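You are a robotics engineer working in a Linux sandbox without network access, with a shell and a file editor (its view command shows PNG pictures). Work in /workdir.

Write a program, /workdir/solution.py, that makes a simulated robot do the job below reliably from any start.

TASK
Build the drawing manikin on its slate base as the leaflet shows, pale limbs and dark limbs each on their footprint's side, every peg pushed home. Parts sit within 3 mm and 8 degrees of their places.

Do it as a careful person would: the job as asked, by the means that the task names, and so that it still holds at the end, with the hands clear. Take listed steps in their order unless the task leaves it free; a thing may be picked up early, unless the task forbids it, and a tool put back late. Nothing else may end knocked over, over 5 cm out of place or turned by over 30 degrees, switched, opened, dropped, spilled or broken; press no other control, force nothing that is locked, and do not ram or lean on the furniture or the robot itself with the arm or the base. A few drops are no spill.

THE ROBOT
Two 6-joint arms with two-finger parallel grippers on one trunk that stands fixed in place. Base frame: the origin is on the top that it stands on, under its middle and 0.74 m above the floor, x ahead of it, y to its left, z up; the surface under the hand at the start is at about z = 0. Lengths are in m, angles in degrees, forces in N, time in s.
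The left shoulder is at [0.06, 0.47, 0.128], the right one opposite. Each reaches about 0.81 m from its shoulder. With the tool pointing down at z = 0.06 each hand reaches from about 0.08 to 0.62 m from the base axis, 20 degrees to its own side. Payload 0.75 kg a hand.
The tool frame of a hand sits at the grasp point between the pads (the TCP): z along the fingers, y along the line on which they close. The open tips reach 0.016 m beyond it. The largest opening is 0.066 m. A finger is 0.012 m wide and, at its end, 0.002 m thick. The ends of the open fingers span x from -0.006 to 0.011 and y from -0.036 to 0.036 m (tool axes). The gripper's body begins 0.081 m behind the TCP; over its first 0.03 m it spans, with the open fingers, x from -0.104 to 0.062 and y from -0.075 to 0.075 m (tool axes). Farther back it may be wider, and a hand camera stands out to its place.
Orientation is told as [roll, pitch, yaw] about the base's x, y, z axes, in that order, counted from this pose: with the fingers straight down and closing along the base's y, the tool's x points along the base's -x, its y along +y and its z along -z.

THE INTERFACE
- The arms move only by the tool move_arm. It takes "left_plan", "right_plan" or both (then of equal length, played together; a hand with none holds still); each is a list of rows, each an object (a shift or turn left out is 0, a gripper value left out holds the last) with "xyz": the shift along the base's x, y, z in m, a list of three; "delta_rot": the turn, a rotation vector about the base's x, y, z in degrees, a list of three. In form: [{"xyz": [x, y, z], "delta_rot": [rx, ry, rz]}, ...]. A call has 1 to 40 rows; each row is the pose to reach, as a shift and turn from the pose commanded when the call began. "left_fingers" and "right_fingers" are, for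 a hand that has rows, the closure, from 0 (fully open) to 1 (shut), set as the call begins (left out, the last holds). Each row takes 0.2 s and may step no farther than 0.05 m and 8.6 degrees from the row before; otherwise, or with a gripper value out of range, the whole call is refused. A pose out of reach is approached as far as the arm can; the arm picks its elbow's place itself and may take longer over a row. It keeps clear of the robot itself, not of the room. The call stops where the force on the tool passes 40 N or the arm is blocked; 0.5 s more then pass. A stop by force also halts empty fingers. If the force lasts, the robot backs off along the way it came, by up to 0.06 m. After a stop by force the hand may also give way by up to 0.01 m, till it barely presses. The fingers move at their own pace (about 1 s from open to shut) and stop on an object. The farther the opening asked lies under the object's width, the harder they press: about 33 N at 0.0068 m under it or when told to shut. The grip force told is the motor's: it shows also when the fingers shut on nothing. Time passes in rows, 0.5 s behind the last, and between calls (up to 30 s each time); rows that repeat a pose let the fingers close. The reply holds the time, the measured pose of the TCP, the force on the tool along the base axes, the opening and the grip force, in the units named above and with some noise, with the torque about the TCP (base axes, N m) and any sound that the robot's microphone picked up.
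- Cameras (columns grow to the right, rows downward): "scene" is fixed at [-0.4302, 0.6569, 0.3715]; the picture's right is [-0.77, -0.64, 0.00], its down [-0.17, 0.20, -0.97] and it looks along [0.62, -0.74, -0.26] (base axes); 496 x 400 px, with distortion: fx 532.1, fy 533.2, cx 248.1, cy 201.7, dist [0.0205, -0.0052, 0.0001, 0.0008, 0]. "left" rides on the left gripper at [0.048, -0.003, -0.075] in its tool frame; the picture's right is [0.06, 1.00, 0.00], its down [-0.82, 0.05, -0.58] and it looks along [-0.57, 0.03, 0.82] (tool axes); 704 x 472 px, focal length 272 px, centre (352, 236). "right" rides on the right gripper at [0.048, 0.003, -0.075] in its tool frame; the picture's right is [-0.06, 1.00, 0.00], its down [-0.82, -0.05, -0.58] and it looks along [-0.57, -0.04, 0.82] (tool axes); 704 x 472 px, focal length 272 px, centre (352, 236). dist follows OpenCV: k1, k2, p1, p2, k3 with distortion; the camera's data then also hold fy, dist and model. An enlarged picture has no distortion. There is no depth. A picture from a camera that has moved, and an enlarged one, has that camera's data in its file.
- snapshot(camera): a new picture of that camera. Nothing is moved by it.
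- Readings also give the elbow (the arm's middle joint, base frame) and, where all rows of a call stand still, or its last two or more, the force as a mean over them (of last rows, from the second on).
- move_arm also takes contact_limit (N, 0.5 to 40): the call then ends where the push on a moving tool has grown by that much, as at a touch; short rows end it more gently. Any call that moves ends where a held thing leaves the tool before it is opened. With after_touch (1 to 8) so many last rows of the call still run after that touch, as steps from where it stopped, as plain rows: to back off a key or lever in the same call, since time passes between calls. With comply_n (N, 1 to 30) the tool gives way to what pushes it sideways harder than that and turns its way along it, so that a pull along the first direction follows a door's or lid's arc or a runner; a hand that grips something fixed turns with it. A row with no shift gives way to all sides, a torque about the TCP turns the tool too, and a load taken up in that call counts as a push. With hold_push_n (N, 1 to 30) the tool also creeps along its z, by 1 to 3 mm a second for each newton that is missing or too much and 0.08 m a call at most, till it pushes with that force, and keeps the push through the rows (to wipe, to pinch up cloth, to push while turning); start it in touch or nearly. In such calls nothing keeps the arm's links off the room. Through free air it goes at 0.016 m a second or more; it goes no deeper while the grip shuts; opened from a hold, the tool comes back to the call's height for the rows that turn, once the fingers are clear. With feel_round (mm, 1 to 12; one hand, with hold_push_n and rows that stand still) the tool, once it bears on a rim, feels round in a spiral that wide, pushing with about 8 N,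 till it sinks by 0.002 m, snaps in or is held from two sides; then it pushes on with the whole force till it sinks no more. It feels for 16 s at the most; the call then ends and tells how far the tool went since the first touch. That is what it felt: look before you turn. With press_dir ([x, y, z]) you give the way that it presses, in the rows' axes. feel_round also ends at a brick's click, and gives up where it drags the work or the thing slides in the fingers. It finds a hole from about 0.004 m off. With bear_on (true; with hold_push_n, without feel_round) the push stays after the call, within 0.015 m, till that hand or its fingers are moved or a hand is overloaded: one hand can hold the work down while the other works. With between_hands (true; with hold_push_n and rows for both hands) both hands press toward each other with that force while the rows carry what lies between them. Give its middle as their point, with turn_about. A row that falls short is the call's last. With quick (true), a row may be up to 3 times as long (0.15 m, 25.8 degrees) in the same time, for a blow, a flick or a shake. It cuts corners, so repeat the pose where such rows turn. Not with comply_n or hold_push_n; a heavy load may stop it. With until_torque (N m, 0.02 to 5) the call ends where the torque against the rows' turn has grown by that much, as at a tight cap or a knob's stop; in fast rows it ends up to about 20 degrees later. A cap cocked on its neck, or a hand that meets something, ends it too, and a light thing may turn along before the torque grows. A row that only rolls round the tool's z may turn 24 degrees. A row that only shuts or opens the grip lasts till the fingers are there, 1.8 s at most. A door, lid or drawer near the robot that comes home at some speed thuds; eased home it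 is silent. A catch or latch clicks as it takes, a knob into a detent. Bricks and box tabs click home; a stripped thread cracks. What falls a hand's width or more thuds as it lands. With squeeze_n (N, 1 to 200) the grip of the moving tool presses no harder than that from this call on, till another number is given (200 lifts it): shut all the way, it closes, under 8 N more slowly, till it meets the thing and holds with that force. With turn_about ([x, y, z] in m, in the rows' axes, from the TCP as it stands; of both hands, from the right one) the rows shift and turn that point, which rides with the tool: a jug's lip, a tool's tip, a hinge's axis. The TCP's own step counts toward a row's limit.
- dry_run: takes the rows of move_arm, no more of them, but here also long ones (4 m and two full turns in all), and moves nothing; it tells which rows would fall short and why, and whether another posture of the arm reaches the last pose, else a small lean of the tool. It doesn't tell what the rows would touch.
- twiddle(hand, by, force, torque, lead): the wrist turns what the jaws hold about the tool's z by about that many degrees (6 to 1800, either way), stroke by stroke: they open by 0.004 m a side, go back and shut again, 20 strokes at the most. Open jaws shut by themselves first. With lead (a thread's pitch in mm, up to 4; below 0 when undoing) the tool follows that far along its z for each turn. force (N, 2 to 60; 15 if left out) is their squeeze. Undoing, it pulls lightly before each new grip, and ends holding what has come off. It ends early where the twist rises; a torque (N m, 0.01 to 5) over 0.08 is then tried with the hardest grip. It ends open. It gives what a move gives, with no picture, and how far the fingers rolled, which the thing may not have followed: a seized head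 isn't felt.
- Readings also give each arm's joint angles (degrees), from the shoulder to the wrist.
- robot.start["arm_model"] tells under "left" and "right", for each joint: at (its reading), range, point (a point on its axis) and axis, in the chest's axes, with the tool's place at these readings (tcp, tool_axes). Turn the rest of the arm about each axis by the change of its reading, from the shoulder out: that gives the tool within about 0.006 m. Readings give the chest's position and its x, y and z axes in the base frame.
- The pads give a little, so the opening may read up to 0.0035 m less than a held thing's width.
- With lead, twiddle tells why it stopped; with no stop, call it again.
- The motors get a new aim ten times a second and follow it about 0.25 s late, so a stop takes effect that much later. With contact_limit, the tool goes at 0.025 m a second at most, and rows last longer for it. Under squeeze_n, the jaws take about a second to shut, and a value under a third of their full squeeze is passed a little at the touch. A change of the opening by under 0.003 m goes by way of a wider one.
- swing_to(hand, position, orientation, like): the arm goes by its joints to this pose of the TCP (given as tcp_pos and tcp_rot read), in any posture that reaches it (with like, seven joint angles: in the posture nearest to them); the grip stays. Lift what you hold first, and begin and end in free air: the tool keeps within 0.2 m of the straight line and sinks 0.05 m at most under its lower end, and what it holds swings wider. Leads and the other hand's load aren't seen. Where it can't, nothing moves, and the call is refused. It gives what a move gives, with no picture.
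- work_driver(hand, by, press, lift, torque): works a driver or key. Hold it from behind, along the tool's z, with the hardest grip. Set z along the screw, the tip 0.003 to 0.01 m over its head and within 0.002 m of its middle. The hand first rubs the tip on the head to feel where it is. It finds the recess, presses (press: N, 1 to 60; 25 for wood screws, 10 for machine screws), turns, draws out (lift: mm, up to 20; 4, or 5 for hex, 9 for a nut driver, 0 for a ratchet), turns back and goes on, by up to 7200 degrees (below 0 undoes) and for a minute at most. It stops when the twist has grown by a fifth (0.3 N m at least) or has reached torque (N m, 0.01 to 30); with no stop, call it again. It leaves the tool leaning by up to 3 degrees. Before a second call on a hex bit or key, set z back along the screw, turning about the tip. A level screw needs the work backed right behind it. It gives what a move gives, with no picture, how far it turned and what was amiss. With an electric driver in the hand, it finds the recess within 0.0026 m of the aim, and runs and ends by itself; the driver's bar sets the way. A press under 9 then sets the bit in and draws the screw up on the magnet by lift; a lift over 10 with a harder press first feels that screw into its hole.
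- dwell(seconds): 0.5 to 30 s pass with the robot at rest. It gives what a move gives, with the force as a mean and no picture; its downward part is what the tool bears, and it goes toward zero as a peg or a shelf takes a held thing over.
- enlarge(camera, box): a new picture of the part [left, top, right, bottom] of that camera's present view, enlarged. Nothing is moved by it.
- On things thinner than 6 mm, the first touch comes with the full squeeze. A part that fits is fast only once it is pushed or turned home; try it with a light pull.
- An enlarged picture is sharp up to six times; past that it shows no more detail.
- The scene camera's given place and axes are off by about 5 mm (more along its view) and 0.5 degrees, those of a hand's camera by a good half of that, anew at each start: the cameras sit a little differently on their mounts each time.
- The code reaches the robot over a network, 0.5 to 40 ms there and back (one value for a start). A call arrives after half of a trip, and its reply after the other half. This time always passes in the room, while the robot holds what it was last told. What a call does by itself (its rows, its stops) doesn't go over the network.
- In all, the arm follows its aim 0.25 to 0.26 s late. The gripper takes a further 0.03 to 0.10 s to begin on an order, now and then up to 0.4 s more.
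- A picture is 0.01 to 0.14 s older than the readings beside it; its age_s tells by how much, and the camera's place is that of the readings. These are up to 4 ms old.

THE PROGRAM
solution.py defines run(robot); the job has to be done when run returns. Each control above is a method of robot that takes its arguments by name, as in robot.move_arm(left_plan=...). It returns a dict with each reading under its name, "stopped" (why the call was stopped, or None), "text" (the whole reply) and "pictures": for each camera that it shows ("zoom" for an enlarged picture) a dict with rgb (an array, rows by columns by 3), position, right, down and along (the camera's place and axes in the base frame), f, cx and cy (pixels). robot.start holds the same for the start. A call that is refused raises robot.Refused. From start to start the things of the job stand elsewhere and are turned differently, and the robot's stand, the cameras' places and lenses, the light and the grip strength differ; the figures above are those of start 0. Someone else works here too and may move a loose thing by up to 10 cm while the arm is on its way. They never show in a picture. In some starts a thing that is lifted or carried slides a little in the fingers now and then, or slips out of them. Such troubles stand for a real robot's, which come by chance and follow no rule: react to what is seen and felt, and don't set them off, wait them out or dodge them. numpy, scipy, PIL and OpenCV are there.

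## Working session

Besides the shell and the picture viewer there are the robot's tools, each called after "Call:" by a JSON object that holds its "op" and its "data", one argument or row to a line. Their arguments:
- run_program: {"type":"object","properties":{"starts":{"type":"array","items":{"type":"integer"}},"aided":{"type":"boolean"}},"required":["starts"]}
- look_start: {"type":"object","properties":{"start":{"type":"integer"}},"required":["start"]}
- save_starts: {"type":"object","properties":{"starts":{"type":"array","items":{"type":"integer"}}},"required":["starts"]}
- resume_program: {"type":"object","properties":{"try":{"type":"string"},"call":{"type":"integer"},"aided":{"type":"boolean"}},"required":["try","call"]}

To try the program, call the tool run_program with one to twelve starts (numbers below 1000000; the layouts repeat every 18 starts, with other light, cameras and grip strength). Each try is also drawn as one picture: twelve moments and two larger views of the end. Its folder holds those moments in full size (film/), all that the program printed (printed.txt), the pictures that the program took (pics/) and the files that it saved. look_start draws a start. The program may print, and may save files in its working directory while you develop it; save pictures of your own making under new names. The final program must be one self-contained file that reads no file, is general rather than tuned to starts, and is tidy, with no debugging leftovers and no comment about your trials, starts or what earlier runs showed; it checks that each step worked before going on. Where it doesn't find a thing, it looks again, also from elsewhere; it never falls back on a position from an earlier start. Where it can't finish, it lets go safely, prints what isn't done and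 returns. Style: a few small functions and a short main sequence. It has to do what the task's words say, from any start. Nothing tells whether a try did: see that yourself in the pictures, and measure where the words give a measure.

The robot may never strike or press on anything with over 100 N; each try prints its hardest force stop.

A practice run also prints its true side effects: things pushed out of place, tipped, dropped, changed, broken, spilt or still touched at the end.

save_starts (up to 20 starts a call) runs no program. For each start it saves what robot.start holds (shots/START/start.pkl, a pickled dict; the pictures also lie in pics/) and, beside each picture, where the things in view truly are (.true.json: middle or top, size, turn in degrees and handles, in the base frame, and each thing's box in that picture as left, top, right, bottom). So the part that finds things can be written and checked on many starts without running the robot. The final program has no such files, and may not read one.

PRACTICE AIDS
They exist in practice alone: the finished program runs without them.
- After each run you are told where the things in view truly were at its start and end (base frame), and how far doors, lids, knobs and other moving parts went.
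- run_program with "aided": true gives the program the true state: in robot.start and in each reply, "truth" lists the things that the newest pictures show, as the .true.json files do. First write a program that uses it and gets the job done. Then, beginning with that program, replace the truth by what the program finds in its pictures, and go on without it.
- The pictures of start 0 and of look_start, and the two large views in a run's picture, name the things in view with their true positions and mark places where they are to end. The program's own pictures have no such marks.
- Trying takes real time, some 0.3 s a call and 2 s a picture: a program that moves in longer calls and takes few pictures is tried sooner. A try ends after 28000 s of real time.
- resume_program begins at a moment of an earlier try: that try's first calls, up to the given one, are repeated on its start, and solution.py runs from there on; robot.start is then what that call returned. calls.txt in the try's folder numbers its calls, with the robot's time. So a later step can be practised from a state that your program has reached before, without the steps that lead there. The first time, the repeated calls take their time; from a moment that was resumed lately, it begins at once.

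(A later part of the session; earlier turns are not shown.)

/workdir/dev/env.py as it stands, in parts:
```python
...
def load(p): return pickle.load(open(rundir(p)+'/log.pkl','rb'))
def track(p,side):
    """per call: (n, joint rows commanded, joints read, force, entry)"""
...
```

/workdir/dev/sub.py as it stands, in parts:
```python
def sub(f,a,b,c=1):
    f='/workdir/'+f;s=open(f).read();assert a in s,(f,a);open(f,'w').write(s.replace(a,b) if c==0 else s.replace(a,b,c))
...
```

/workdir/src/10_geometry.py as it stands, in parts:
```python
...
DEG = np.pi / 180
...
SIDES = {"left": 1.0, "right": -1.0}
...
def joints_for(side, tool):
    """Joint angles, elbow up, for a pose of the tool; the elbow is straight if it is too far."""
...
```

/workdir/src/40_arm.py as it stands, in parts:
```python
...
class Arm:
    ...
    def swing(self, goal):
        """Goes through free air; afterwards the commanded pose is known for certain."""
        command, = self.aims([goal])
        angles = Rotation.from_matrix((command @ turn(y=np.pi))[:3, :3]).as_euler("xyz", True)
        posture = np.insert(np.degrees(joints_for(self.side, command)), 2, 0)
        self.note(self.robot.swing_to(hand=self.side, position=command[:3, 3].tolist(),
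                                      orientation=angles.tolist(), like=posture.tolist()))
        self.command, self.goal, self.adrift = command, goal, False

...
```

```bash
cd /workdir && cat mk.sh rs.sh dev/x6.py dev/hook.py; ls runs | tail -12; ls dev
```

```text
#!/bin/bash
# ./mk.sh [extra files]: development build with logging hook
cd /workdir; cat src/*.py "$@" dev/hook.py > solution.py; python3 -c "import solution"
#!/bin/bash
# ./rs.sh run call [extra]: development build that resumes from a kept state
cd /workdir; python3 -c "
import pickle,base64
print('_RESUME=(%d,%r)'%($2,base64.b64encode(pickle.load(open('runs/$1/states.pkl','rb'))[$2])))" > /tmp/resume.py; shift; shift; ./mk.sh /tmp/resume.py "$@"
def build(bench):
    rnd=np.random.default_rng(int(abs(bench.arms[0].offset[0])*1e7))
    for k in rnd.permutation(16):
        part=bench.parts[k]
        if part.home: continue
        part.home=True
        dbg('=====',part.name,keep(bench))
        if part.pose is None: continue
        grip=fitting_grip(bench,part,part.pose)
        if grip is None: continue
        was=part.pose
        take(bench,grip);arm=grip.arm
        arm.go(shift(z=-rnd.uniform(0,0.04))@arm.goal)
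        arm.grip(OPEN);arm.robot.dwell(seconds=3);bench.grip=None
        arm.look()
        t=_TR.get(_nm(part))
        if t is None: continue
        dbg('DROP',was[:3,3]*1000,np.array(t['centre'])*1000,t['tilt'])
        part.pose=shift(*t['centre'])@turn(z=t['yaw']*DEG)@turn(x=t['tilt']*DEG)@shift(*-part.middle)
        if t['centre'][2]<0: continue
        arm=bench.arms_for(part.pose)[0];around=np.array(t['centre'])+box(*[(-45, 45)] * 2, (0,))+rnd.normal(size=3)*.003
        for swerve,tilt in ((-70, 20), (0, -15), (70, 20)):
            if bench.face(arm,around.mean(0),0.24,[swerve],tilt): arm.look(around);dbg('VIEW')
    dbg('=====','neck',keep(bench))
    for arm in bench.arms:
        for x,y,tilt in NEAR_VIEWS+FAR_VIEWS:
            if bench.face(arm, np.array([x, y * SIDES[arm.side], 0.02]), 0.3, [0], tilt): arm.look();dbg('SURVEY')
_gr=get_ready
def get_ready(bench):
    if bench.figure is None: _gr(bench)
    else: free_hand(bench)

# ======== dev hook
import pickle as _pk, time as _tm, traceback as _tb
_LOG=[];_TXT=[];_OV=[]
np.set_printoptions(precision=2,suppress=True,linewidth=200)
def dbg(*a): _TXT.append('[%d] '%len(_LOG)+' '.join(('%.2f'%x if isinstance(x,(float,np.floating)) else str(x)) for x in a))
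U6=np.r_[[1000]*3,[1/DEG]*3]
def overlay(view,bodies):
    im=(255*(np.clip(view.image,0,255)/255.)**0.8).astype('u1');o=Outline(view,bodies);b=o.match(1.2)[1]
    for p,w in zip(view.pixels(o.points),b): cv2.circle(im,(int(round(p[0])),int(round(p[1]))),1,(0,255,0) if w>0.35 else (255,0,0),-1)
    return im[:,:,::-1].copy()
_fit=fit
def fit(scene,spread,*a,**k):
    x=_fit(scene,spread,*a,**k)
    if _OVER[0]:
        for i,(v,b) in enumerate(scene(x)[-2:]): _OV.append((len(_LOG),cv2.imencode('.jpg',overlay(v,b),[1,80])[1]))
    return x
_OVER=[True]
_TR={}
def _true(name,pieces):
    t=_TR.get(name)
    if t is None: return None
    V=np.vstack([c for c,_ in pieces]);mid=(V.min(0)+V.max(0))/2;T=turn(z=t['yaw']*DEG);T[:3,3]=np.array(t['centre'])-T[:3,:3]@mid;return T,t['tilt']
def _nm(p): return ('%s manikin %s'%(p.tone,p.kind)) if p.place[0,3] else 'manikin '+p.kind
def chk(arm,p,frame):
    t=_true(_nm(p),p.pieces)
    if t is not None and t[1]>8:
        V=np.vstack([c for c,_ in p.pieces]);return 'vs truth mid %s tilt %s'%(np.round((apply(frame,(V.min(0)+V.max(0))/2)-_TR[_nm(p)]['centre'])*1e3,1),t[1])
    return '' if t is None else 'vs truth %s tilt %s'%(np.round(change(t[0],frame)*U6,1),t[1])
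def final(arm,p):
    t=_true(_nm(p),p.pieces);b=_true('manikin base',BASE_PIECES)
    return '' if t is None or b is None else 'TRUE %s tilt %s'%(np.round(change(p.place,inverse(b[0])@t[0])*U6,1)[[0,1,2,5]],t[1])
def plays(f): return ' '.join('%s(%.1f,%.1f,%.1f,%.1f)'%(p.tone[0]+p.kind[0],*(v*U6)[2:]) for p,v in f.play.items())
def trunk():
    t=_TR.get('manikin chest');return 'tilt %d'%t['tilt'] if t and t['centre'][2]>.2 else ''
def ending(robot,bench):
    robot.snapshot(camera='scene');return '; '.join(p.name+' '+final(None,p)[5:] for p in bench.parts[6:])
def _seen(truth):
    for t in truth or []:
        o=_TR.get(t['name'])
        if o and 'centre' in t and t['centre'][2]<.07 and o['centre'][2]<.07 and np.hypot(*np.subtract(t['centre'],o['centre'])[:2])>.004: dbg('MOVED',t['name'],np.round(np.array(o['centre'])*1e3).astype(int),np.round(np.array(t['centre'])*1e3).astype(int),o.get('yaw'),t.get('yaw'),t.get('tilt'))
        _TR[t['name']]=t
class _Proxy:
    def __init__(s,r): s._r=r;s.start=r.start;s.Refused=r.Refused;_seen(r.start.get('truth'))
    def __getattr__(s,name):
        def call(**kw):
            t=_tm.time()
            try: r=getattr(s._r,name)(**kw)
            except s.Refused as e:
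                _LOG.append(dict(name=name,kw=kw,refused=str(e)));dbg('REFUSED',name,e);raise
            d={k:v for k,v in r.items() if k!='pictures'}
            d['pics']={k:{a:b for a,b in v.items() if a!='rgb'} for k,v in r.get('pictures',{}).items()}
            _LOG.append(dict(name=name,kw=kw,reply=d,real=_tm.time()-t))
            _seen(r.get('truth'))
            odd={k:v for k,v in d.items() if v and k not in('text','t','truth','pics','taken') and not k.startswith(('left_','right_','chest','left joints','right joints')) and name not in('enlarge','dry_run')}
            if odd: dbg('NOTE',name,odd)
            return r
        return call
_STATES={}
_FIELDS=('offset','white','command','goal','mount','adrift')
def keep(bench):
    _STATES[len(_LOG)+_BASE[0]]=_pk.dumps(dict(arms=[{k:getattr(a,k) for k in _FIELDS} for a in bench.arms],parts=[{k:getattr(p,k) for k in('pose','home','first_pose','mounted','snapped')} for p in bench.parts],base=bench.figure.base,truth=_TR,
        start=_START[0]));return len(_LOG)+_BASE[0]
_BASE=[0];_START=[None]
def _slim(s): return dict({k:v for k,v in s.items() if k.startswith(('left_','right_'))},pictures={k:{a:b for a,b in v.items() if a!='rgb'} for k,v in s['pictures'].items()})
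def _resume(proxy):
    global calibrate
    import base64
    S=_pk.loads(base64.b64decode(_RESUME[1]));_BASE[0]=_RESUME[0];now=proxy.start;_TR.update(S['truth'])
    proxy.start=S['start']
    for p in proxy.start['pictures'].values(): p['rgb']=np.zeros((472,704,3),'u1')
    init=Bench.__init__
    def restore(self,robot):
        init(self,robot);self.figure=Figure(self.parts,S['base'])
        for a,d in zip(self.arms,S['arms']): vars(a).update(d);a.note(now)
        for p,d in zip(self.parts,S['parts']): vars(p).update(d)
    Bench.__init__=restore
_FIRST=[True]
def resumed():
    r=_FIRST[0] and '_RESUME' in globals();_FIRST[0]=False;return r
_run=run
def run(robot):
    t=_tm.time()
    try:
        proxy=_Proxy(robot)
        if '_RESUME' in globals(): _resume(proxy)
        _START[0]=_slim(proxy.start);_run(proxy)
    except Exception: dbg(_tb.format_exc());print(_tb.format_exc()[-600:])
    finally:
        dbg('real',_tm.time()-t,'cpu',_tm.process_time())
        _pk.dump(dict(start=robot.start,log=_LOG),open('log.pkl','wb'));_pk.dump(_STATES,open('states.pkl','wb'));_pk.dump(_OV,open('ov.pkl','wb'));open('dbg.txt','w').write('\n'.join(_TXT)+'\n')
033_start9
034_start0
034_start1
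034_start11
034_start15
034_start3
034_start9
035_start10
035_start4
035_start5
035_start6
035_start8
a6.py
a7.py
a8.py
all.py
bias.py
bias2.py
bias3.py
cams.pkl
cams15.pkl
cover.py
d.py
data.py
drift.py
dry.py
e1.py
e2.py
e3.py
e4.py
e5.py
e6.py
env.py
fingerfit.py
hook.py
init1.pkl
init1.py
kin.py
kinfit.py
miss.py
odd.py
ov.py
plot.py
rect.py
replay.py
s.py
shapefit.pkl
shapefit.py
shapes.py
sub.py
t_find.py
t_parts.py
tr.py
vis.py
x1.py
x2.py
x3.py
x4.py
x5.py
x6.py
xlib.py
```

```bash
cd /workdir && cat dev/env.py; for d in runs/035_*; do echo $d; grep -n -B3 -m1 "TROUBLE\|falls short" $d/dbg.txt | cut -c1-200; done
```

```text
import glob,pickle,sys,os,json
exec(''.join(open(f).read() for f in sorted(glob.glob('/workdir/src/*.py'))))
np.set_printoptions(precision=2,suppress=True,linewidth=200)
U6=np.r_[[1000]*3,[1/DEG]*3]
def rundir(p): return p if os.path.isdir(p) else sorted(glob.glob("/workdir/runs/"+p+"*"))[0]
def load(p): return pickle.load(open(rundir(p)+'/log.pkl','rb'))
def track(p,side):
    """per call: (n, joint rows commanded, joints read, force, entry)"""
    D=load(p);cmd=read_pose(D['start'],side);out=[]
    for n,l in enumerate(D['log']):
        if 'reply' not in l: continue
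        k=l['kw']
        if l['name']=='swing_to' and k['hand']==side: rows=[read_pose({side+'_tcp_pos':k['position'],side+'_tcp_rot':k['orientation']},side)]
        elif l['name']=='move_arm' and side+'_plan' in k: rows=[changed(cmd,np.r_[r['xyz'],np.radians(r['delta_rot'])]) for r in k[side+'_plan']]
        else: continue
        r=l['reply'];out.append((n+1,np.array([joints_for(side,c) for c in [cmd]+rows]),joints_for(side,read_pose(r,side)),np.array(r.get(side+'_mean force',r[side+'_contact_force'])),l));cmd=rows[-1]
    return out
def pictures(p):
    """call number -> picture dict (with rgb, camera, last reading), and the merged truth"""
    run=rundir(p);D=load(p);files=[f for f in sorted(glob.glob(run+'/pics/*.png'),key=lambda f:int(os.path.basename(f).split('_')[0])) if not os.path.basename(f).startswith('000')]
    out={};last=D['start'];truth={t['name']:t for t in last.get('truth',[])};k=0
    for n,l in enumerate(D['log']):
        r=l.get('reply')
        if not r: continue
        if 'left_tcp_pos' in r: last=r
        truth.update({t['name']:t for t in r.get('truth',[])})
        if r['pics']: out[n+1]=dict(list(r['pics'].values())[0],file=files[k],cam=l['kw'].get('camera'),last=last,truth=dict(truth));k+=1
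    return out,truth,D
def view_of(c):
    v=View(dict(c,rgb=cv2.imread(c['file'])[:,:,::-1]))
    if c['cam'] in SIDES: v.joints=joints_for(c['cam'],read_pose(c['last'],c['cam']));v.width=c['last'][c['cam']+'_width']
    return v
def show(ims,cols,sc=1):
    ims=[cv2.resize(np.clip(i,0,255).astype('u1'),None,fx=sc,fy=sc,interpolation=cv2.INTER_AREA) for i in ims];ims=[i if i.ndim==3 else np.dstack([i]*3) for i in ims]
    while len(ims)%cols: ims.append(ims[0]*0)
    cv2.imwrite('/tmp/a.png',np.vstack([np.hstack(ims[i:i+cols]) for i in range(0,len(ims),cols)])[:,:,::-1])
def overlay(view,bodies,r=1):
    im=np.clip(view.image,0,255).astype('u1').copy();o=Outline(view,bodies);b=o.match(1.2)[1]
    for p,w in zip(view.pixels(o.points),b): cv2.circle(im,(int(round(p[0])),int(round(p[1]))),r,(0,255,0) if w>0.35 else (255,0,0),-1)
    return im
def truepose(t,pieces):
    V=np.vstack([c for c,_ in pieces]);mid=(V.min(0)+V.max(0))/2;T=turn(z=t['yaw']*DEG);T[:3,3]=np.array(t['centre'])-T[:3,:3]@mid;T[2,3]=t['foot_top_z'][0];return T
if os.path.exists('/tmp/a.png'): os.remove('/tmp/a.png')
def state(p):
    S=pickle.load(open(rundir(p)+'/states.pkl','rb'));return {k:pickle.loads(v) for k,v in S.items()}
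def cal_view(c,S):
    """calibrated view of a logged picture; .tool = tool pose"""
    side=c['cam'];a=S['arms'][list(SIDES).index(side)];v=view_of(c);st=S['start']
    told=inverse(forward(side,joints_for(side,read_pose(st,side))))@camera_pose(st['pictures'][side])
    v.tool=forward(side,v.joints+a['offset']);v.camera=v.tool@a['mount'];v.white=a['white'];v.riders=[(finger_pieces(v.width),inverse(a['mount']))];return v
PARTS={p.name:p for p in kit()}
runs/035_start10
52-[71] VIEW
53-[71] route 0.00 22.00 114.00
54-[72] NOTE move_arm {'left hand out of reach, approached as far as the arm can': 'row 10 (row 10: joint 4 at its end (1 is at the shoulder); short by 0.003 m and 4.0 degrees)'}
55:[72] TROUBLE the left hand falls short
runs/035_start4
52-[70] VIEW
53-[70] route 0.00 22.00 114.00
54-[71] NOTE move_arm {'left hand out of reach, approached as far as the arm can': 'row 10 (row 10: joint 4 at its end (1 is at the shoulder); short by 0.003 m and 4.0 degrees)'}
55:[71] TROUBLE the left hand falls short
runs/035_start5
53-[70] VIEW
54-[70] route 0.00 22.00 114.00
55-[71] NOTE move_arm {'left hand out of reach, approached as far as the arm can': 'row 9 (row 9: joint 4 at its end (1 is at the shoulder); short by 0.007 m and 7.0 degrees)'}
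56:[71] TROUBLE the left hand falls short
runs/035_start6
87-[116] VIEW
88-[116] route 0.00 22.00 114.00
89-[117] NOTE move_arm {'left hand out of reach, approached as far as the arm can': 'row 8 (row 8: joint 4 at its end (1 is at the shoulder); short by 0.003 m and 4.0 degrees)'}
90:[117] TROUBLE the left hand falls short
runs/035_start8
52-[72] VIEW
53-[72] route 0.00 22.00 114.00
54-[73] NOTE move_arm {'left hand out of reach, approached as far as the arm can': 'row 12 (row 12: joint 4, 6 at its end (1 is at the shoulder); short by 0.003 m and 5.0 degrees)'}
55:[73] TROUBLE the left hand falls short
```

```bash
cd /workdir && sed -n 36,90p runs/035_start4/dbg.txt | cut -c1-220; cat > /tmp/t.py <<'E'
exec(open('/workdir/dev/env.py').read())
D=load('035_start4')
print(json.dumps(D['start']['arm_model']['left'])[:1500])
for n,rows,q,f,l in track('035_start4','left'):
    if 64<=n<=74:
        print(n,l['name']);print(rows[[0,1,len(rows)//2,-1]]/DEG, q/DEG, l['reply']['left_joint angles'])
E
python3 /tmp/t.py
```

```text
[53] seen pale shin 0.88 vs truth [ 4.8  1.8 -0.3  0.1  0.  90.2] tilt 0
[53] seen pale upper arm 0.90 vs truth [ 4.4  1.2 -0.7 -0.  -0.  -0.7] tilt 0
[53] seen pale foot 0.85 vs truth [ 5.4  1.6  0.4 -0.   0.1 -0.2] tilt 0
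[53] seen pale forearm 0.91 vs truth [ 5.8 -0.1 -1.1 -0.   0.  91.6] tilt 0
[53] seen pale hand 0.91 vs truth [ 5.5  1.9  0.8  0.   0.  -0.8] tilt 0
[53] seen neck 0.83 vs truth [ 5.1  0.9  0.   0.  -0.  89.3] tilt 0
[53] ===== pale forearm 53
[53] costs [1.49 1.59 1.61 1.62]
[55] grip left 20.00 [ -83.87    2.25  130.86   27.16   48.17 -102.99] [-76.03 -12.82  86.45   1.1   86.39  -3.08]
[55] route 0.00 22.00 114.00
[57] locate [-0.96 -0.33  2.01  0.09  0.11  1.08] 0.90 0.98 vs truth [ 4.9 -0.4  0.9  0.1  0.1 47.7] tilt 0
[60] locate [ 0.17 -0.65 -0.88 -0.01  0.13  0.33] 0.89 0.94 vs truth [ 5.1 -1.1  0.   0.1  0.2 48. ] tilt 0
[61] grasp err [ 0.1  -0.83 -0.01 -0.38  0.07 -0.34]
[62] width 16.60 17.50
[67] DROP [158.85 181.9    7.65] [101. 176.  17.] 92
[67] route 0.01 22.00 96.55
[70] VIEW
[70] route 0.00 22.00 114.00
[71] NOTE move_arm {'left hand out of reach, approached as far as the arm can': 'row 10 (row 10: joint 4 at its end (1 is at the shoulder); short by 0.003 m and 4.0 degrees)'}
[71] TROUBLE the left hand falls short
[71] ===== dark foot 71
[71] costs [0.05 0.06 0.12 0.15]
[73] grip right 10.00 [ 86.11  -0.25 129.61  -2.47  40.75  10.85] [ 75.49  29.09  82.37   2.36  58.77 -12.74]
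[73] route 0.00 22.00 114.00
[74] NOTE move_arm {'left hand out of reach, approached as far as the arm can': 'row 4 (row 4: joint 4 at its end (1 is at the shoulder); short by 0.025 m and 6.0 degrees)'}
[74] TROUBLE the left hand falls short
[74] ===== dark shin 74
[74] costs [0.32 0.42 0.44 0.48]
[76] grip right 20.00 [ 60.42  -7.69 136.03  -0.32  31.95   1.35] [76.1  20.44 89.52  0.48 50.04 -1.32]
[76] route 0.00 22.00 114.00
[77] NOTE move_arm {'left hand out of reach, approached as far as the arm can': 'row 3 (row 3: joint 4 at its end (1 is at the shoulder); short by 0.024 m and 7.0 degrees)'}
[77] TROUBLE the left hand falls short
[77] ===== dark upper arm 77
[77] costs [ 5.54 11.   12.71 16.83]
[79] grip right 30.00 [ 61.65  -8.03 147.93  49.39  22.42 -78.88] [ 66.83  10.58  65.42  19.14  80.77 -39.53]
[79] route 0.00 22.00 114.00
[80] NOTE move_arm {'left hand out of reach, approached as far as the arm can': 'row 3 (row 3: joint 4 at its end (1 is at the shoulder); short by 0.008 m and 4.0 degrees)'}
[80] TROUBLE the left hand falls short
[80] ===== pale thigh 80
[80] costs [0.72 0.83 0.99 0.99]
[82] grip left 20.00 [-52.98  -4.92 132.6  -19.84  37.83  51.78] [-75.31   1.42 101.     1.01  57.59  -2.88]
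[82] route 0.00 22.00 114.00
[85] locate [ 1.02  0.43  0.12  0.03 -0.03  0.51] 0.90 0.98 vs truth [ 5.9  0.6  0.2 -0.1 -0.1 46. ] tilt 0
[88] locate [-0.3  -0.45 -0.65  0.   -0.04 -0.18] 0.91 0.99 vs truth [ 5.6  0.1 -0.4 -0.1 -0.1 45.8] tilt 0
[90] grasp err [ 0.62 -0.01 -0.83 -0.13 -0.2   0.1 ]
[91] width 25.90 27.50
[96] DROP [222.86 186.16   8.84] [242. 268.  23.] 85
[96] route 0.00 22.00 114.00
[99] VIEW
[99] route 0.00 22.00 114.00
[100] NOTE move_arm {'left hand out of reach, approached as far as the arm can': 'row 10 (row 10: joint 4 at its end (1 is at the shoulder); short by 0.003 m and 4.0 degrees)'}
[100] TROUBLE the left hand falls short
[100] ===== pale foot 100
[100] costs [0.26 0.35 0.35 0.35]
[102] grip left 10.00 [-92.51  -7.99 138.45   0.28  39.53  -1.51] [-75.09  14.9  105.35   0.52  49.76  -2.57]
{"at": [12.13, -9.04, 0.0, 79.18, 0.04, 110.68, 12.18], "range": [[-175.0, 175.0], [-104.0, 70.0], [0.0, 0.0], [2.0, 178.0], [-175.0, 175.0], [-105.0, 126.0], [-175.0, 175.0]], "point": [[0.06, 0.47, -0.048], [0.06, 0.47, 0.0], [0.06, 0.47, 0.0], [0.0714, 0.4675, 0.3057], [0.2553, 0.428, 0.3736], [0.3473, 0.4083, 0.4076], [0.3458, 0.4085, 0.3029]], "axis": [[0.0, 0.0, -1.0], [0.2101, 0.9777, 0.0], [0.0, 0.0, 0.0], [0.2101, 0.9777, 0.0], [-0.9195, 0.1976, -0.3398], [0.2103, 0.9776, -0.0007], [0.014, -0.0024, 0.9999]], "slides": [false, false, false, false, false, false, false], "tcp": [0.3445, 0.4087, 0.2079], "tool_axes": [[-0.9999, -0.0014, 0.0132], [-0.0014, 1.0, 0.0024], [-0.0132, 0.0024, -0.9999]]}
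64 move_arm
[[-85.67 -10.01 118.01  21.36  72.34 -91.91]
 [-85.58  -8.16 120.26  22.1   69.83 -93.17]
 [-85.58  -7.28 121.61  22.45  67.74 -94.06]
 [-85.58  -7.28 121.61  22.45  67.74 -94.06]] [-85.5   -7.35 121.79  21.95  67.72 -93.64] [85.5, -7.3, 0.0, 121.8, -21.9, 67.7, 93.6]
65 move_arm
[[-85.58  -7.28 121.61  22.45  67.74 -94.06]
 [-85.58  -7.28 121.61  22.45  67.74 -94.06]
 [-85.58  -7.28 121.61  22.45  67.74 -94.06]
 [-85.58  -7.28 121.61  22.45  67.74 -94.06]] [-85.48  -7.07 122.01  22.44  67.48 -94.28] [85.5, -7.0, 0.0, 122.0, -22.4, 67.5, 94.2]
68 move_arm
[[-85.58  -7.28 121.61  22.45  67.74 -94.06]
 [-84.12  -8.66 120.58  20.26  68.67 -85.45]
 [-69.79 -12.49 120.19  -0.75  74.23  12.99]
 [-56.59 -15.01 118.12 -20.    79.49 103.23]] [-56.91 -14.3  119.2  -19.45  79.26 102.75] [56.9, -14.3, 0.0, 119.2, 19.5, 79.3, -102.8]
69 swing_to
[[-56.59 -15.01 118.12 -20.    79.49 103.23]
 [-56.59 -14.02 118.12 -20.    79.35 103.23]
 [-56.59 -14.02 118.12 -20.    79.35 103.23]
 [-56.59 -14.02 118.12 -20.    79.35 103.23]] [-56.67 -13.26 119.14 -20.21  78.93 103.55] [56.7, -13.2, 0.0, 119.2, -159.8, -78.9, 76.4]
71 move_arm
[[-56.59 -14.02 118.12 -20.    79.35 103.23]
 [-59.04 -12.42 116.13 -17.86  80.88  94.48]
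 [-71.7   -2.77 104.2   -7.65  89.24  44.33]
 [-82.26   5.26  94.26   0.85  96.21   2.55]] [-76.32   1.51 100.13  -4.75  92.48  24.19] [76.4, 1.5, 0.0, 100.2, -175.3, -92.5, 155.8]
74 move_arm
[[-82.26   5.26  94.26   0.85  96.21   2.55]
 [-79.12   0.52  95.9    1.73  97.05  -0.44]
 [-67.17 -12.95 102.8    3.9   99.92 -11.58]
 [-56.1  -26.5  109.72   6.04 103.01 -23.67]] [-64.9   -9.61 103.76  -4.68  94.73  17.73] [64.9, -9.6, 0.0, 103.8, -175.4, -94.7, 162.2]
```

```bash
cd /workdir && cat > /tmp/t.py <<'E'
exec(open('/workdir/dev/env.py').read())
for run in sorted(glob.glob('/workdir/runs/03[345]_*')):
    D=load(run)
    for n,l in enumerate(D['log']):
        if l['name']=='swing_to' and 'reply' in l:
            s=l['kw']['hand'];r=np.array(l['reply'][s+'_joint angles']);k=np.array(l['kw']['like'])*[-1,1,1,1,-1,1,-1]
            if np.abs(r-k).max()>3: print(run[-12:],n+1,s,r,k)
E
python3 /tmp/t.py; cat dev/sub.py
```

```text
s/033_start0 2 right [ 44.8 -30.4   0.  113.9  -0.1  96.3  -0.1] [-45.17 -31.06   0.   113.98   0.14  96.45  -0.19]
s/033_start0 731 right [ 46.3 -29.7   0.  113.8  -4.5  96.4   1.2] [-46.11 -29.83   0.   113.83   4.22  96.16  -0.86]
s/033_start1 2 right [ 45.2 -30.6   0.  114.1  -0.3  96.1   0.1] [-44.83 -31.06   0.   113.98   0.22  96.01   0.2 ]
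/033_start11 2 right [ 45.  -30.5   0.  114.   -0.1  96.2   0.2] [-44.83 -31.06   0.   113.98   0.1   96.01   0.2 ]
/033_start12 2 right [ 45.2 -30.2   0.  113.9   0.1  96.3   0.1] [-45.17 -31.06   0.   113.98  -0.22  96.01   0.14]
/033_start15 2 right [ 44.9 -30.5   0.  114.    0.   96.2  -0.3] [-45.17 -31.06   0.   113.98  -0.15  96.45   0.05]
s/033_start3 2 right [ 44.9 -30.4   0.  114.    0.1  96.2  -0.3] [-44.83 -31.06   0.   113.98  -0.06  96.01   0.2 ]
s/033_start7 2 right [ 44.9 -30.4   0.  113.9  -0.1  96.3   0.2] [-44.83 -31.06   0.   113.98   0.22  96.01   0.2 ]
s/033_start9 2 right [ 45.1 -30.4   0.  114.1   0.1  96.2   0.4] [-45.17 -31.06   0.   113.98  -0.22  96.45  -0.16]
s/034_start0 2 right [ 44.7 -30.5   0.  114.    0.   96.2  -0.1] [-45.17 -31.06   0.   113.98   0.14  96.45  -0.19]
s/034_start0 94 right [ 67.8  15.4   0.   92.9   3.1  64.5 -44.6] [-67.97  14.75   0.    92.22  -3.09  64.4   44.57]
s/034_start0 161 right [ 64.1   8.9   0.   95.3  11.8  63.2 -50.8] [-64.1    8.65   0.    94.38 -12.15  63.26  51.11]
s/034_start0 228 right [ 64.1   6.8   0.   83.5  10.1  76.3 -47.3] [-64.36   6.68   0.    82.39 -10.06  76.52  46.83]
s/034_start0 297 right [ 46.3 -29.9   0.  114.   -4.5  96.4   1.1] [-46.29 -29.83   0.   113.05   4.23  96.53  -1.03]
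s/034_start0 331 right [ 45.  -28.4   0.  126.7  -4.6  84.1   5. ] [-45.13 -29.07   0.   126.73   4.65  84.06  -5.24]
s/034_start0 354 right [ 82.8 -31.1   0.  127.3 -23.4  90.6 109.6] [ -82.55  -31.11    0.    126.39   23.61   90.69 -109.55]
s/034_start0 372 right [ 65.8  16.5   0.   45.9   9.6 103.2 -38. ] [-65.7   14.65   0.    45.79  -9.75 102.89  38.07]
s/034_start0 438 right [68.4  1.9  0.  56.4  2.2 87.5 -9. ] [-68.58   1.51   0.    55.82  -2.34  87.7    8.9 ]
s/034_start0 522 right [ 61.2  11.5   0.   48.4  10.9 106.5 -41.2] [-61.33   9.98   0.    48.41 -11.12 106.38  41.01]
s/034_start0 603 right [61.8 -4.1  0.  65.5 -3.3 99.3 -1.7] [-62.18  -5.36   0.    65.49   3.65  98.98   1.26]
s/034_start0 674 right [ 63.7 -33.9   0.   91.1   0.8  93.8  -8.2] [-63.66 -34.28   0.    90.68  -0.91  93.74   8.1 ]
s/034_start0 772 right [ 51.5  15.2   0.   26.2  20.5 122.5 -41. ] [-51.64  14.1    0.    25.64 -20.71 122.61  40.82]
s/034_start1 2 right [ 45.2 -30.6   0.  114.1  -0.3  96.1   0.1] [-44.83 -31.06   0.   113.98   0.22  96.01   0.2 ]
s/034_start1 98 right [74.3 14.6  0.  94.   4.5 59.8 -3.3] [-74.25  12.7    0.    94.02  -4.27  59.79   2.84]
s/034_start1 164 right [74.4  5.9  0.  98.9  4.4 53.5 -3.1] [-74.1    5.68   0.    97.99  -4.6   53.73   3.34]
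s/034_start1 231 right [74.6  0.4  0.  92.4  4.2 60.8 -2.9] [-74.26  -1.12   0.    92.54  -4.67  60.04   3.43]
s/034_start1 302 right [74.2 14.1  0.  49.2  5.1 95.6 -3.6] [-74.14  12.16   0.    49.35  -5.    94.96   3.59]
s/034_start1 374 right [74.2  6.8  0.  49.7  5.3 86.9 -3.7] [-74.12   5.09   0.    49.96  -5.23  86.3    3.47]
s/034_start1 458 right [ 43.2 -30.6   0.  114.4   4.6  94.5  -2.6] [-43.1  -30.48   0.   114.28  -4.73  94.73   2.81]
s/034_start1 496 right [ 15.2  -1.    0.  127.2  36.1  97.5 -58.3] [-15.28  -2.2    0.   127.16 -36.44  97.89  58.22]
s/034_start1 507 right [110.7 -33.1   0.  132.7 -14.1  85.8 109. ] [-110.48  -32.88    0.    132.04   14.51   85.74 -109.06]
s/034_start1 525 right [  3.9   3.9   0.  120.6  27.2 103.4 107. ] [  -3.78    3.91    0.    120.6   -27.52  103.77 -107.03]
s/034_start1 543 right [ 94.8 -36.3   0.  134.7 -13.5  88.3 112.7] [ -94.72  -36.27    0.    134.27   13.72   88.68 -112.71]
s/034_start1 567 right [  5.5   4.3   0.  119.7  27.6 103.4 107.2] [  -5.66    3.61    0.    119.51  -27.45  103.79 -107.29]
s/034_start1 579 right [ 95.  -36.3   0.  134.6 -13.6  88.5 112.9] [ -95.01  -36.83    0.    133.81   13.89   88.64 -112.87]
s/034_start1 603 right [ 14.9  -3.7   0.  129.   36.3  96.2 -59.4] [-14.74  -3.91   0.   128.93 -36.3   96.24  59.31]
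s/034_start1 619 right [110.9 -32.9   0.  132.7 -14.3  85.7 109.2] [-110.81  -32.88    0.    132.58   14.51   85.92 -109.3 ]
s/034_start1 645 right [  2.6   2.4   0.  121.8  28.7 102.4 125.5] [  -2.36    2.06    0.    121.87  -28.63  102.77 -125.61]
s/034_start1 657 right [ 94.8 -36.5   0.  134.9 -13.6  88.4 112.9] [ -94.8   -36.25    0.    134.54   13.63   88.64 -113.04]
s/034_start1 684 right [ 37.6 -27.4   0.  134.    5.8  77.9  10.6] [-37.61 -28.18   0.   133.96  -5.79  78.05 -10.7 ]
s/034_start1 704 right [ 75.  -30.2   0.  132.2 -14.5  82.8 107.4] [ -74.77  -30.53    0.    132.01   14.83   82.93 -107.02]
s/034_start1 722 right [ 74.3  19.5   0.   33.2   4.6 115.8  -3.1] [-74.15  18.98   0.    32.37  -4.84 115.84   2.96]
s/034_start1 799 right [74.1 -4.4  0.  65.6  5.1 97.1 -3.6] [-74.14  -5.56   0.    65.48  -5.11  96.8    3.88]
s/034_start1 869 right [ 74.   -0.4   0.   48.7   4.8 105.3  -3.2] [-74.08  -1.69   0.    48.94  -4.91 104.76   3.14]
/034_start11 2 right [ 45.  -30.4   0.  113.9  -0.1  96.2   0.2] [-44.83 -31.06   0.   113.98   0.1   96.01   0.2 ]
/034_start11 97 right [ 71.3  22.    0.   81.4   7.3  70.8 -38.6] [-71.46  21.7    0.    80.53  -7.32  70.79  38.57]
/034_start11 161 right [ 67.9  14.6   0.   85.9  15.2  66.7 -44.1] [-67.91  13.73   0.    85.06 -15.18  66.74  44.12]
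/034_start11 221 right [ 68.2  13.2   0.   73.5  13.8  79.6 -40.6] [-67.97  12.96   0.    73.17 -13.96  79.65  40.63]
/034_start11 295 right [ 68.   22.3   0.   36.8  16.6 102.9 -33.4] [-67.77  20.29   0.    36.69 -16.72 102.63  33.38]
/034_start11 356 right [73.1 11.7  0.  41.5  3.4 94.4 -3.5] [-73.26  10.13   0.    41.34  -3.31  94.26   3.38]
/034_start11 434 right [ 63.8  14.9   0.   43.8  18.3 104.  -36.8] [-63.83  13.05   0.    43.94 -18.47 103.59  36.93]
/034_start11 535 right [ 67.8   2.1   0.   57.2  -0.8 102.8   4.9] [-68.02   0.72   0.    57.05   0.99 102.69  -4.97]
/034_start11 600 right [ 55.6  14.8   0.   28.9  26.4 116.2 -36.3] [-55.49  13.18   0.    28.81 -26.45 115.98  36.18]
/034_start15 2 right [ 44.9 -30.5   0.  114.    0.   96.2  -0.3] [-45.17 -31.06   0.   113.98  -0.15  96.45   0.05]
/034_start15 95 right [ 52.  -16.2   0.  124.   23.1  50.7 -48.3] [-52.11 -17.35   0.   124.   -23.44  50.23  48.32]
/034_start15 125 right [ 63.8  19.8   0.   86.    4.8  72.8 -65.3] [-63.85  19.37   0.    85.05  -5.17  72.48  65.56]
/034_start15 191 right [ 56.5  14.2   0.   87.8  20.   73.1 -76.6] [-56.71  14.03   0.    86.57 -20.22  73.57  76.26]
/034_start15 254 right [ 56.7  13.2   0.   74.6  19.1  86.3 -71.6] [-56.62  12.81   0.    73.86 -19.22  86.4   71.55]
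/034_start15 324 right [ 56.3  20.5   0.   40.6  25.1 109.2 -61.3] [-56.09  19.71   0.    39.59 -25.39 109.35  60.91]
/034_start15 396 right [65.4  4.8  0.  49.8  1.2 96.3 -1.9] [-65.14   3.45   0.    49.8   -1.52  95.89   1.96]
/034_start15 474 right [ 50.3  21.1   0.   35.1  27.2 115.9 -63.3] [-50.56  21.     0.    33.89 -27.15 116.23  63.18]
/034_start15 551 right [ 53.8   1.    0.   59.1  -0.2 100.6   0.6] [-53.64  -0.64   0.    59.6    0.27 100.03  -0.79]
/034_start15 620 right [ 43.7 -22.9   0.  126.4   0.6  79.3  -0.9] [-43.76 -23.58   0.   125.55  -0.62  79.13   0.68]
/034_start15 643 right [ 77.9 -27.1   0.  128.  -19.1  84.9 106.2] [ -77.8   -27.05    0.    127.4    19.41   84.95 -106.37]
/034_start15 660 right [ 29.4  17.9   0.   41.   62.  113.7 -67.1] [-29.4   16.14   0.    41.3  -62.19 113.31  67.23]
s/034_start3 2 right [ 44.7 -30.3   0.  114.    0.   96.2  -0.4] [-44.83 -31.06   0.   113.98  -0.06  96.01   0.2 ]
s/034_start3 98 right [74.2 20.1  0.  85.2  2.6 62.4 -4.5] [-74.49  19.88   0.    84.1   -2.21  62.72   4.31]
s/034_start3 162 right [74.1 11.3  0.  90.9  3.2 55.  -5.3] [-73.98  11.13   0.    89.84  -3.27  55.31   5.2 ]
s/034_start3 227 right [73.5  6.5  0.  84.5  4.3 61.6 -5.4] [-73.36   4.69   0.    83.73  -4.39  61.48   5.65]
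s/034_start3 294 right [73.6 16.3  0.  46.7  4.1 89.4 -3.8] [-73.54  14.48   0.    46.08  -4.15  89.2    4.05]
s/034_start3 362 right [72.9  8.6  0.  49.1  5.7 80.1 -4.6] [-72.95   8.68   0.    47.75  -5.83  80.55   4.64]
s/034_start3 433 right [73.3 13.3  0.  45.1  3.6 98.6 -4.5] [-73.17  13.37   0.    43.73  -3.44  99.     4.55]
s/034_start3 510 right [72.8  3.   0.  56.3  3.6 98.1 -4.8] [-72.38   1.38   0.    56.46  -4.1   97.57   5.17]
s/034_start3 574 right [ 72.5   8.4   0.   36.1   4.3 108.   -3.9] [-72.44   8.7    0.    34.48  -4.03 108.55   4.18]
s/034_start9 2 right [ 45.1 -30.3   0.  113.9   0.   96.3   0.4] [-45.17 -31.06   0.   113.98  -0.22  96.45  -0.16]
s/034_start9 97 right [ 77.5  23.8   0.   83.3  -0.5  53.4 -19.6] [-77.72  21.88   0.    83.12   0.35  53.21  19.3 ]
s/034_start9 157 right [79.3 20.7  0.  79.  -5.4 60.2 -5.4] [-79.18  19.9    0.    78.04   5.67  60.26   5.18]
s/034_start9 222 right [79.2 16.1  0.  72.3 -5.4 66.5 -5.4] [-79.08  15.07   0.    71.82   5.16  66.02   5.35]
s/034_start9 293 right [78.9 22.8  0.  40.8 -4.5 85.9 -5. ] [-78.82  20.85   0.    40.55   4.55  86.14   4.92]
s/034_start9 360 right [78.5 14.9  0.  44.6 -3.8 75.5 -5.4] [-78.55  13.04   0.    44.81   3.58  74.99   5.47]
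s/034_start9 476 right [78.7 21.3  0.  35.8 -5.  98.  -5.3] [-78.9   20.85   0.    35.15   4.93  97.9    5.36]
s/034_start9 552 right [ 78.1  14.7   0.   41.3  -4.8 103.9  -5.9] [-77.84  12.71   0.    41.82   4.52 103.22   5.91]
s/034_start9 625 right [ 77.6  13.1   0.   33.1  -3.9 103.5  -5.7] [-77.78  11.54   0.    33.59   4.07 102.81   5.36]
/035_start10 2 right [ 45.1 -30.4   0.  114.    0.2  96.3   0.2] [-45.17 -31.06   0.   113.98  -0.15  96.45  -0.15]
/035_start10 70 left [  30.7  -16.8    0.   121.  -161.2  -77.9   79.5] [  30.51  -17.71    0.    119.98   18.94   78.28 -100.24]
s/035_start4 2 right [ 45.  -30.6   0.  114.1   0.3  96.1  -0.1] [-45.17 -31.06   0.   113.98  -0.22  96.45   0.11]
s/035_start4 69 left [  56.7  -13.2    0.   119.2 -159.8  -78.9   76.4] [  56.59  -14.02    0.    118.12   20.     79.35 -103.23]
s/035_start4 98 left [  20.1  -17.5    0.   121.7 -160.4  -81.5   75.5] [  19.88  -18.24    0.    120.79   19.5    81.71 -104.33]
s/035_start4 128 left [  45.1  -27.4    0.   129.6 -161.3  -85.4   69.3] [  44.94  -27.91    0.    128.59   18.74   85.74 -110.47]
s/035_start5 2 right [ 45.1 -30.4   0.  114.    0.1  96.1   0.2] [-45.17 -31.06   0.   113.98  -0.22  96.45   0.13]
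s/035_start5 69 left [  49.5  -28.4    0.   131.  -163.5  -83.7   73.1] [  49.38  -28.79    0.    130.24   16.46   84.05 -106.98]
s/035_start5 94 left [  24.1  -15.5    0.   120.6 -162.5  -78.6   80.4] [ 24.17 -16.04   0.   119.69  17.53  78.95 -99.52]
s/035_start5 113 left [  29.3  -26.9    0.   123.6 -163.3  -88.    76.5] [  29.38  -26.94    0.    122.68   16.51   88.31 -103.24]
s/035_start6 2 right [ 44.8 -30.3   0.  113.9  -0.1  96.4  -0.3] [-45.17 -31.06   0.   113.98   0.15  96.45   0.18]
s/035_start6 71 right [104.7  -5.5   0.  111.1 -17.6  77.2 100.3] [-104.46   -5.78    0.    110.13   17.81   77.55 -100.06]
s/035_start6 93 right [ 86.8 -16.7   0.  119.8 -17.1  81.2 103.9] [ -86.83  -16.68    0.    119.76   17.2    81.27 -104.01]
s/035_start6 115 left [  51.9  -14.6    0.   121.7 -163.5  -78.5   76.2] [  52.12  -14.76    0.    120.91   16.44   78.79 -103.33]
s/035_start6 159 left [  23.3  -23.7    0.   128.8 -164.3  -82.9   71.5] [  23.29  -24.26    0.    127.96   15.74   83.33 -108.44]
s/035_start8 2 right [ 44.9 -30.4   0.  113.9  -0.1  96.2   0.1] [-44.83 -31.06   0.   113.98   0.07  96.01   0.2 ]
s/035_start8 71 left [  55.2   -9.7    0.   115.8 -157.6  -75.9   81.9] [ 55.    -9.87   0.   114.83  22.56  76.28 -98.  ]
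s/035_start8 91 left [  26.2  -20.3    0.   124.5 -157.7  -79.8   77.1] [  26.1   -20.31    0.    123.44   22.15   80.16 -102.63]
s/035_start8 111 left [  48.   -22.9    0.   126.7 -157.9  -80.8   75.5] [  48.1   -23.74    0.    125.88   22.18   81.06 -104.34]
s/035_start8 134 left [   7.7  -31.2    0.   128.9 -158.3  -87.7   71.6] [   7.64  -31.18    0.    127.99   21.57   87.9  -107.91]
s/035_start8 146 left [  61.   -28.6    0.   138.  -156.2  -83.6   56.4] [  61.18  -28.61    0.    138.04   23.81   83.42 -123.4 ]
s/035_start8 161 left [  45.1  -36.     0.   135.1 -159.7  -89.3   65.3] [  45.12  -36.33    0.    134.21   20.55   89.2  -114.97]
def sub(f,a,b,c=1):
    f='/workdir/'+f;s=open(f).read();assert a in s,(f,a);open(f,'w').write(s.replace(a,b) if c==0 else s.replace(a,b,c))
def between(f,a,b,new):
    f='/workdir/'+f;s=open(f).read();i=s.index(a);j=s.index(b,i) if b else len(s);open(f,'w').write(s[:i]+new+s[j:])
```

```bash
cd /workdir && python3 - <<'E'
exec(open('dev/sub.py').read())
sub('src/40_arm.py','''        posture = np.insert(np.degrees(joints_for(self.side, command)), 2, 0)
''','''        mirror = -SIDES[self.side]  # the left arm counts its waist and both rolls the other way
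        posture = np.degrees(joints_for(self.side, command)) * (mirror, 1, 1, mirror, 1, mirror)
        posture = np.insert(posture, 2, 0)
''')
E
./mk.sh dev/x6.py
```

```text
(no output)
```

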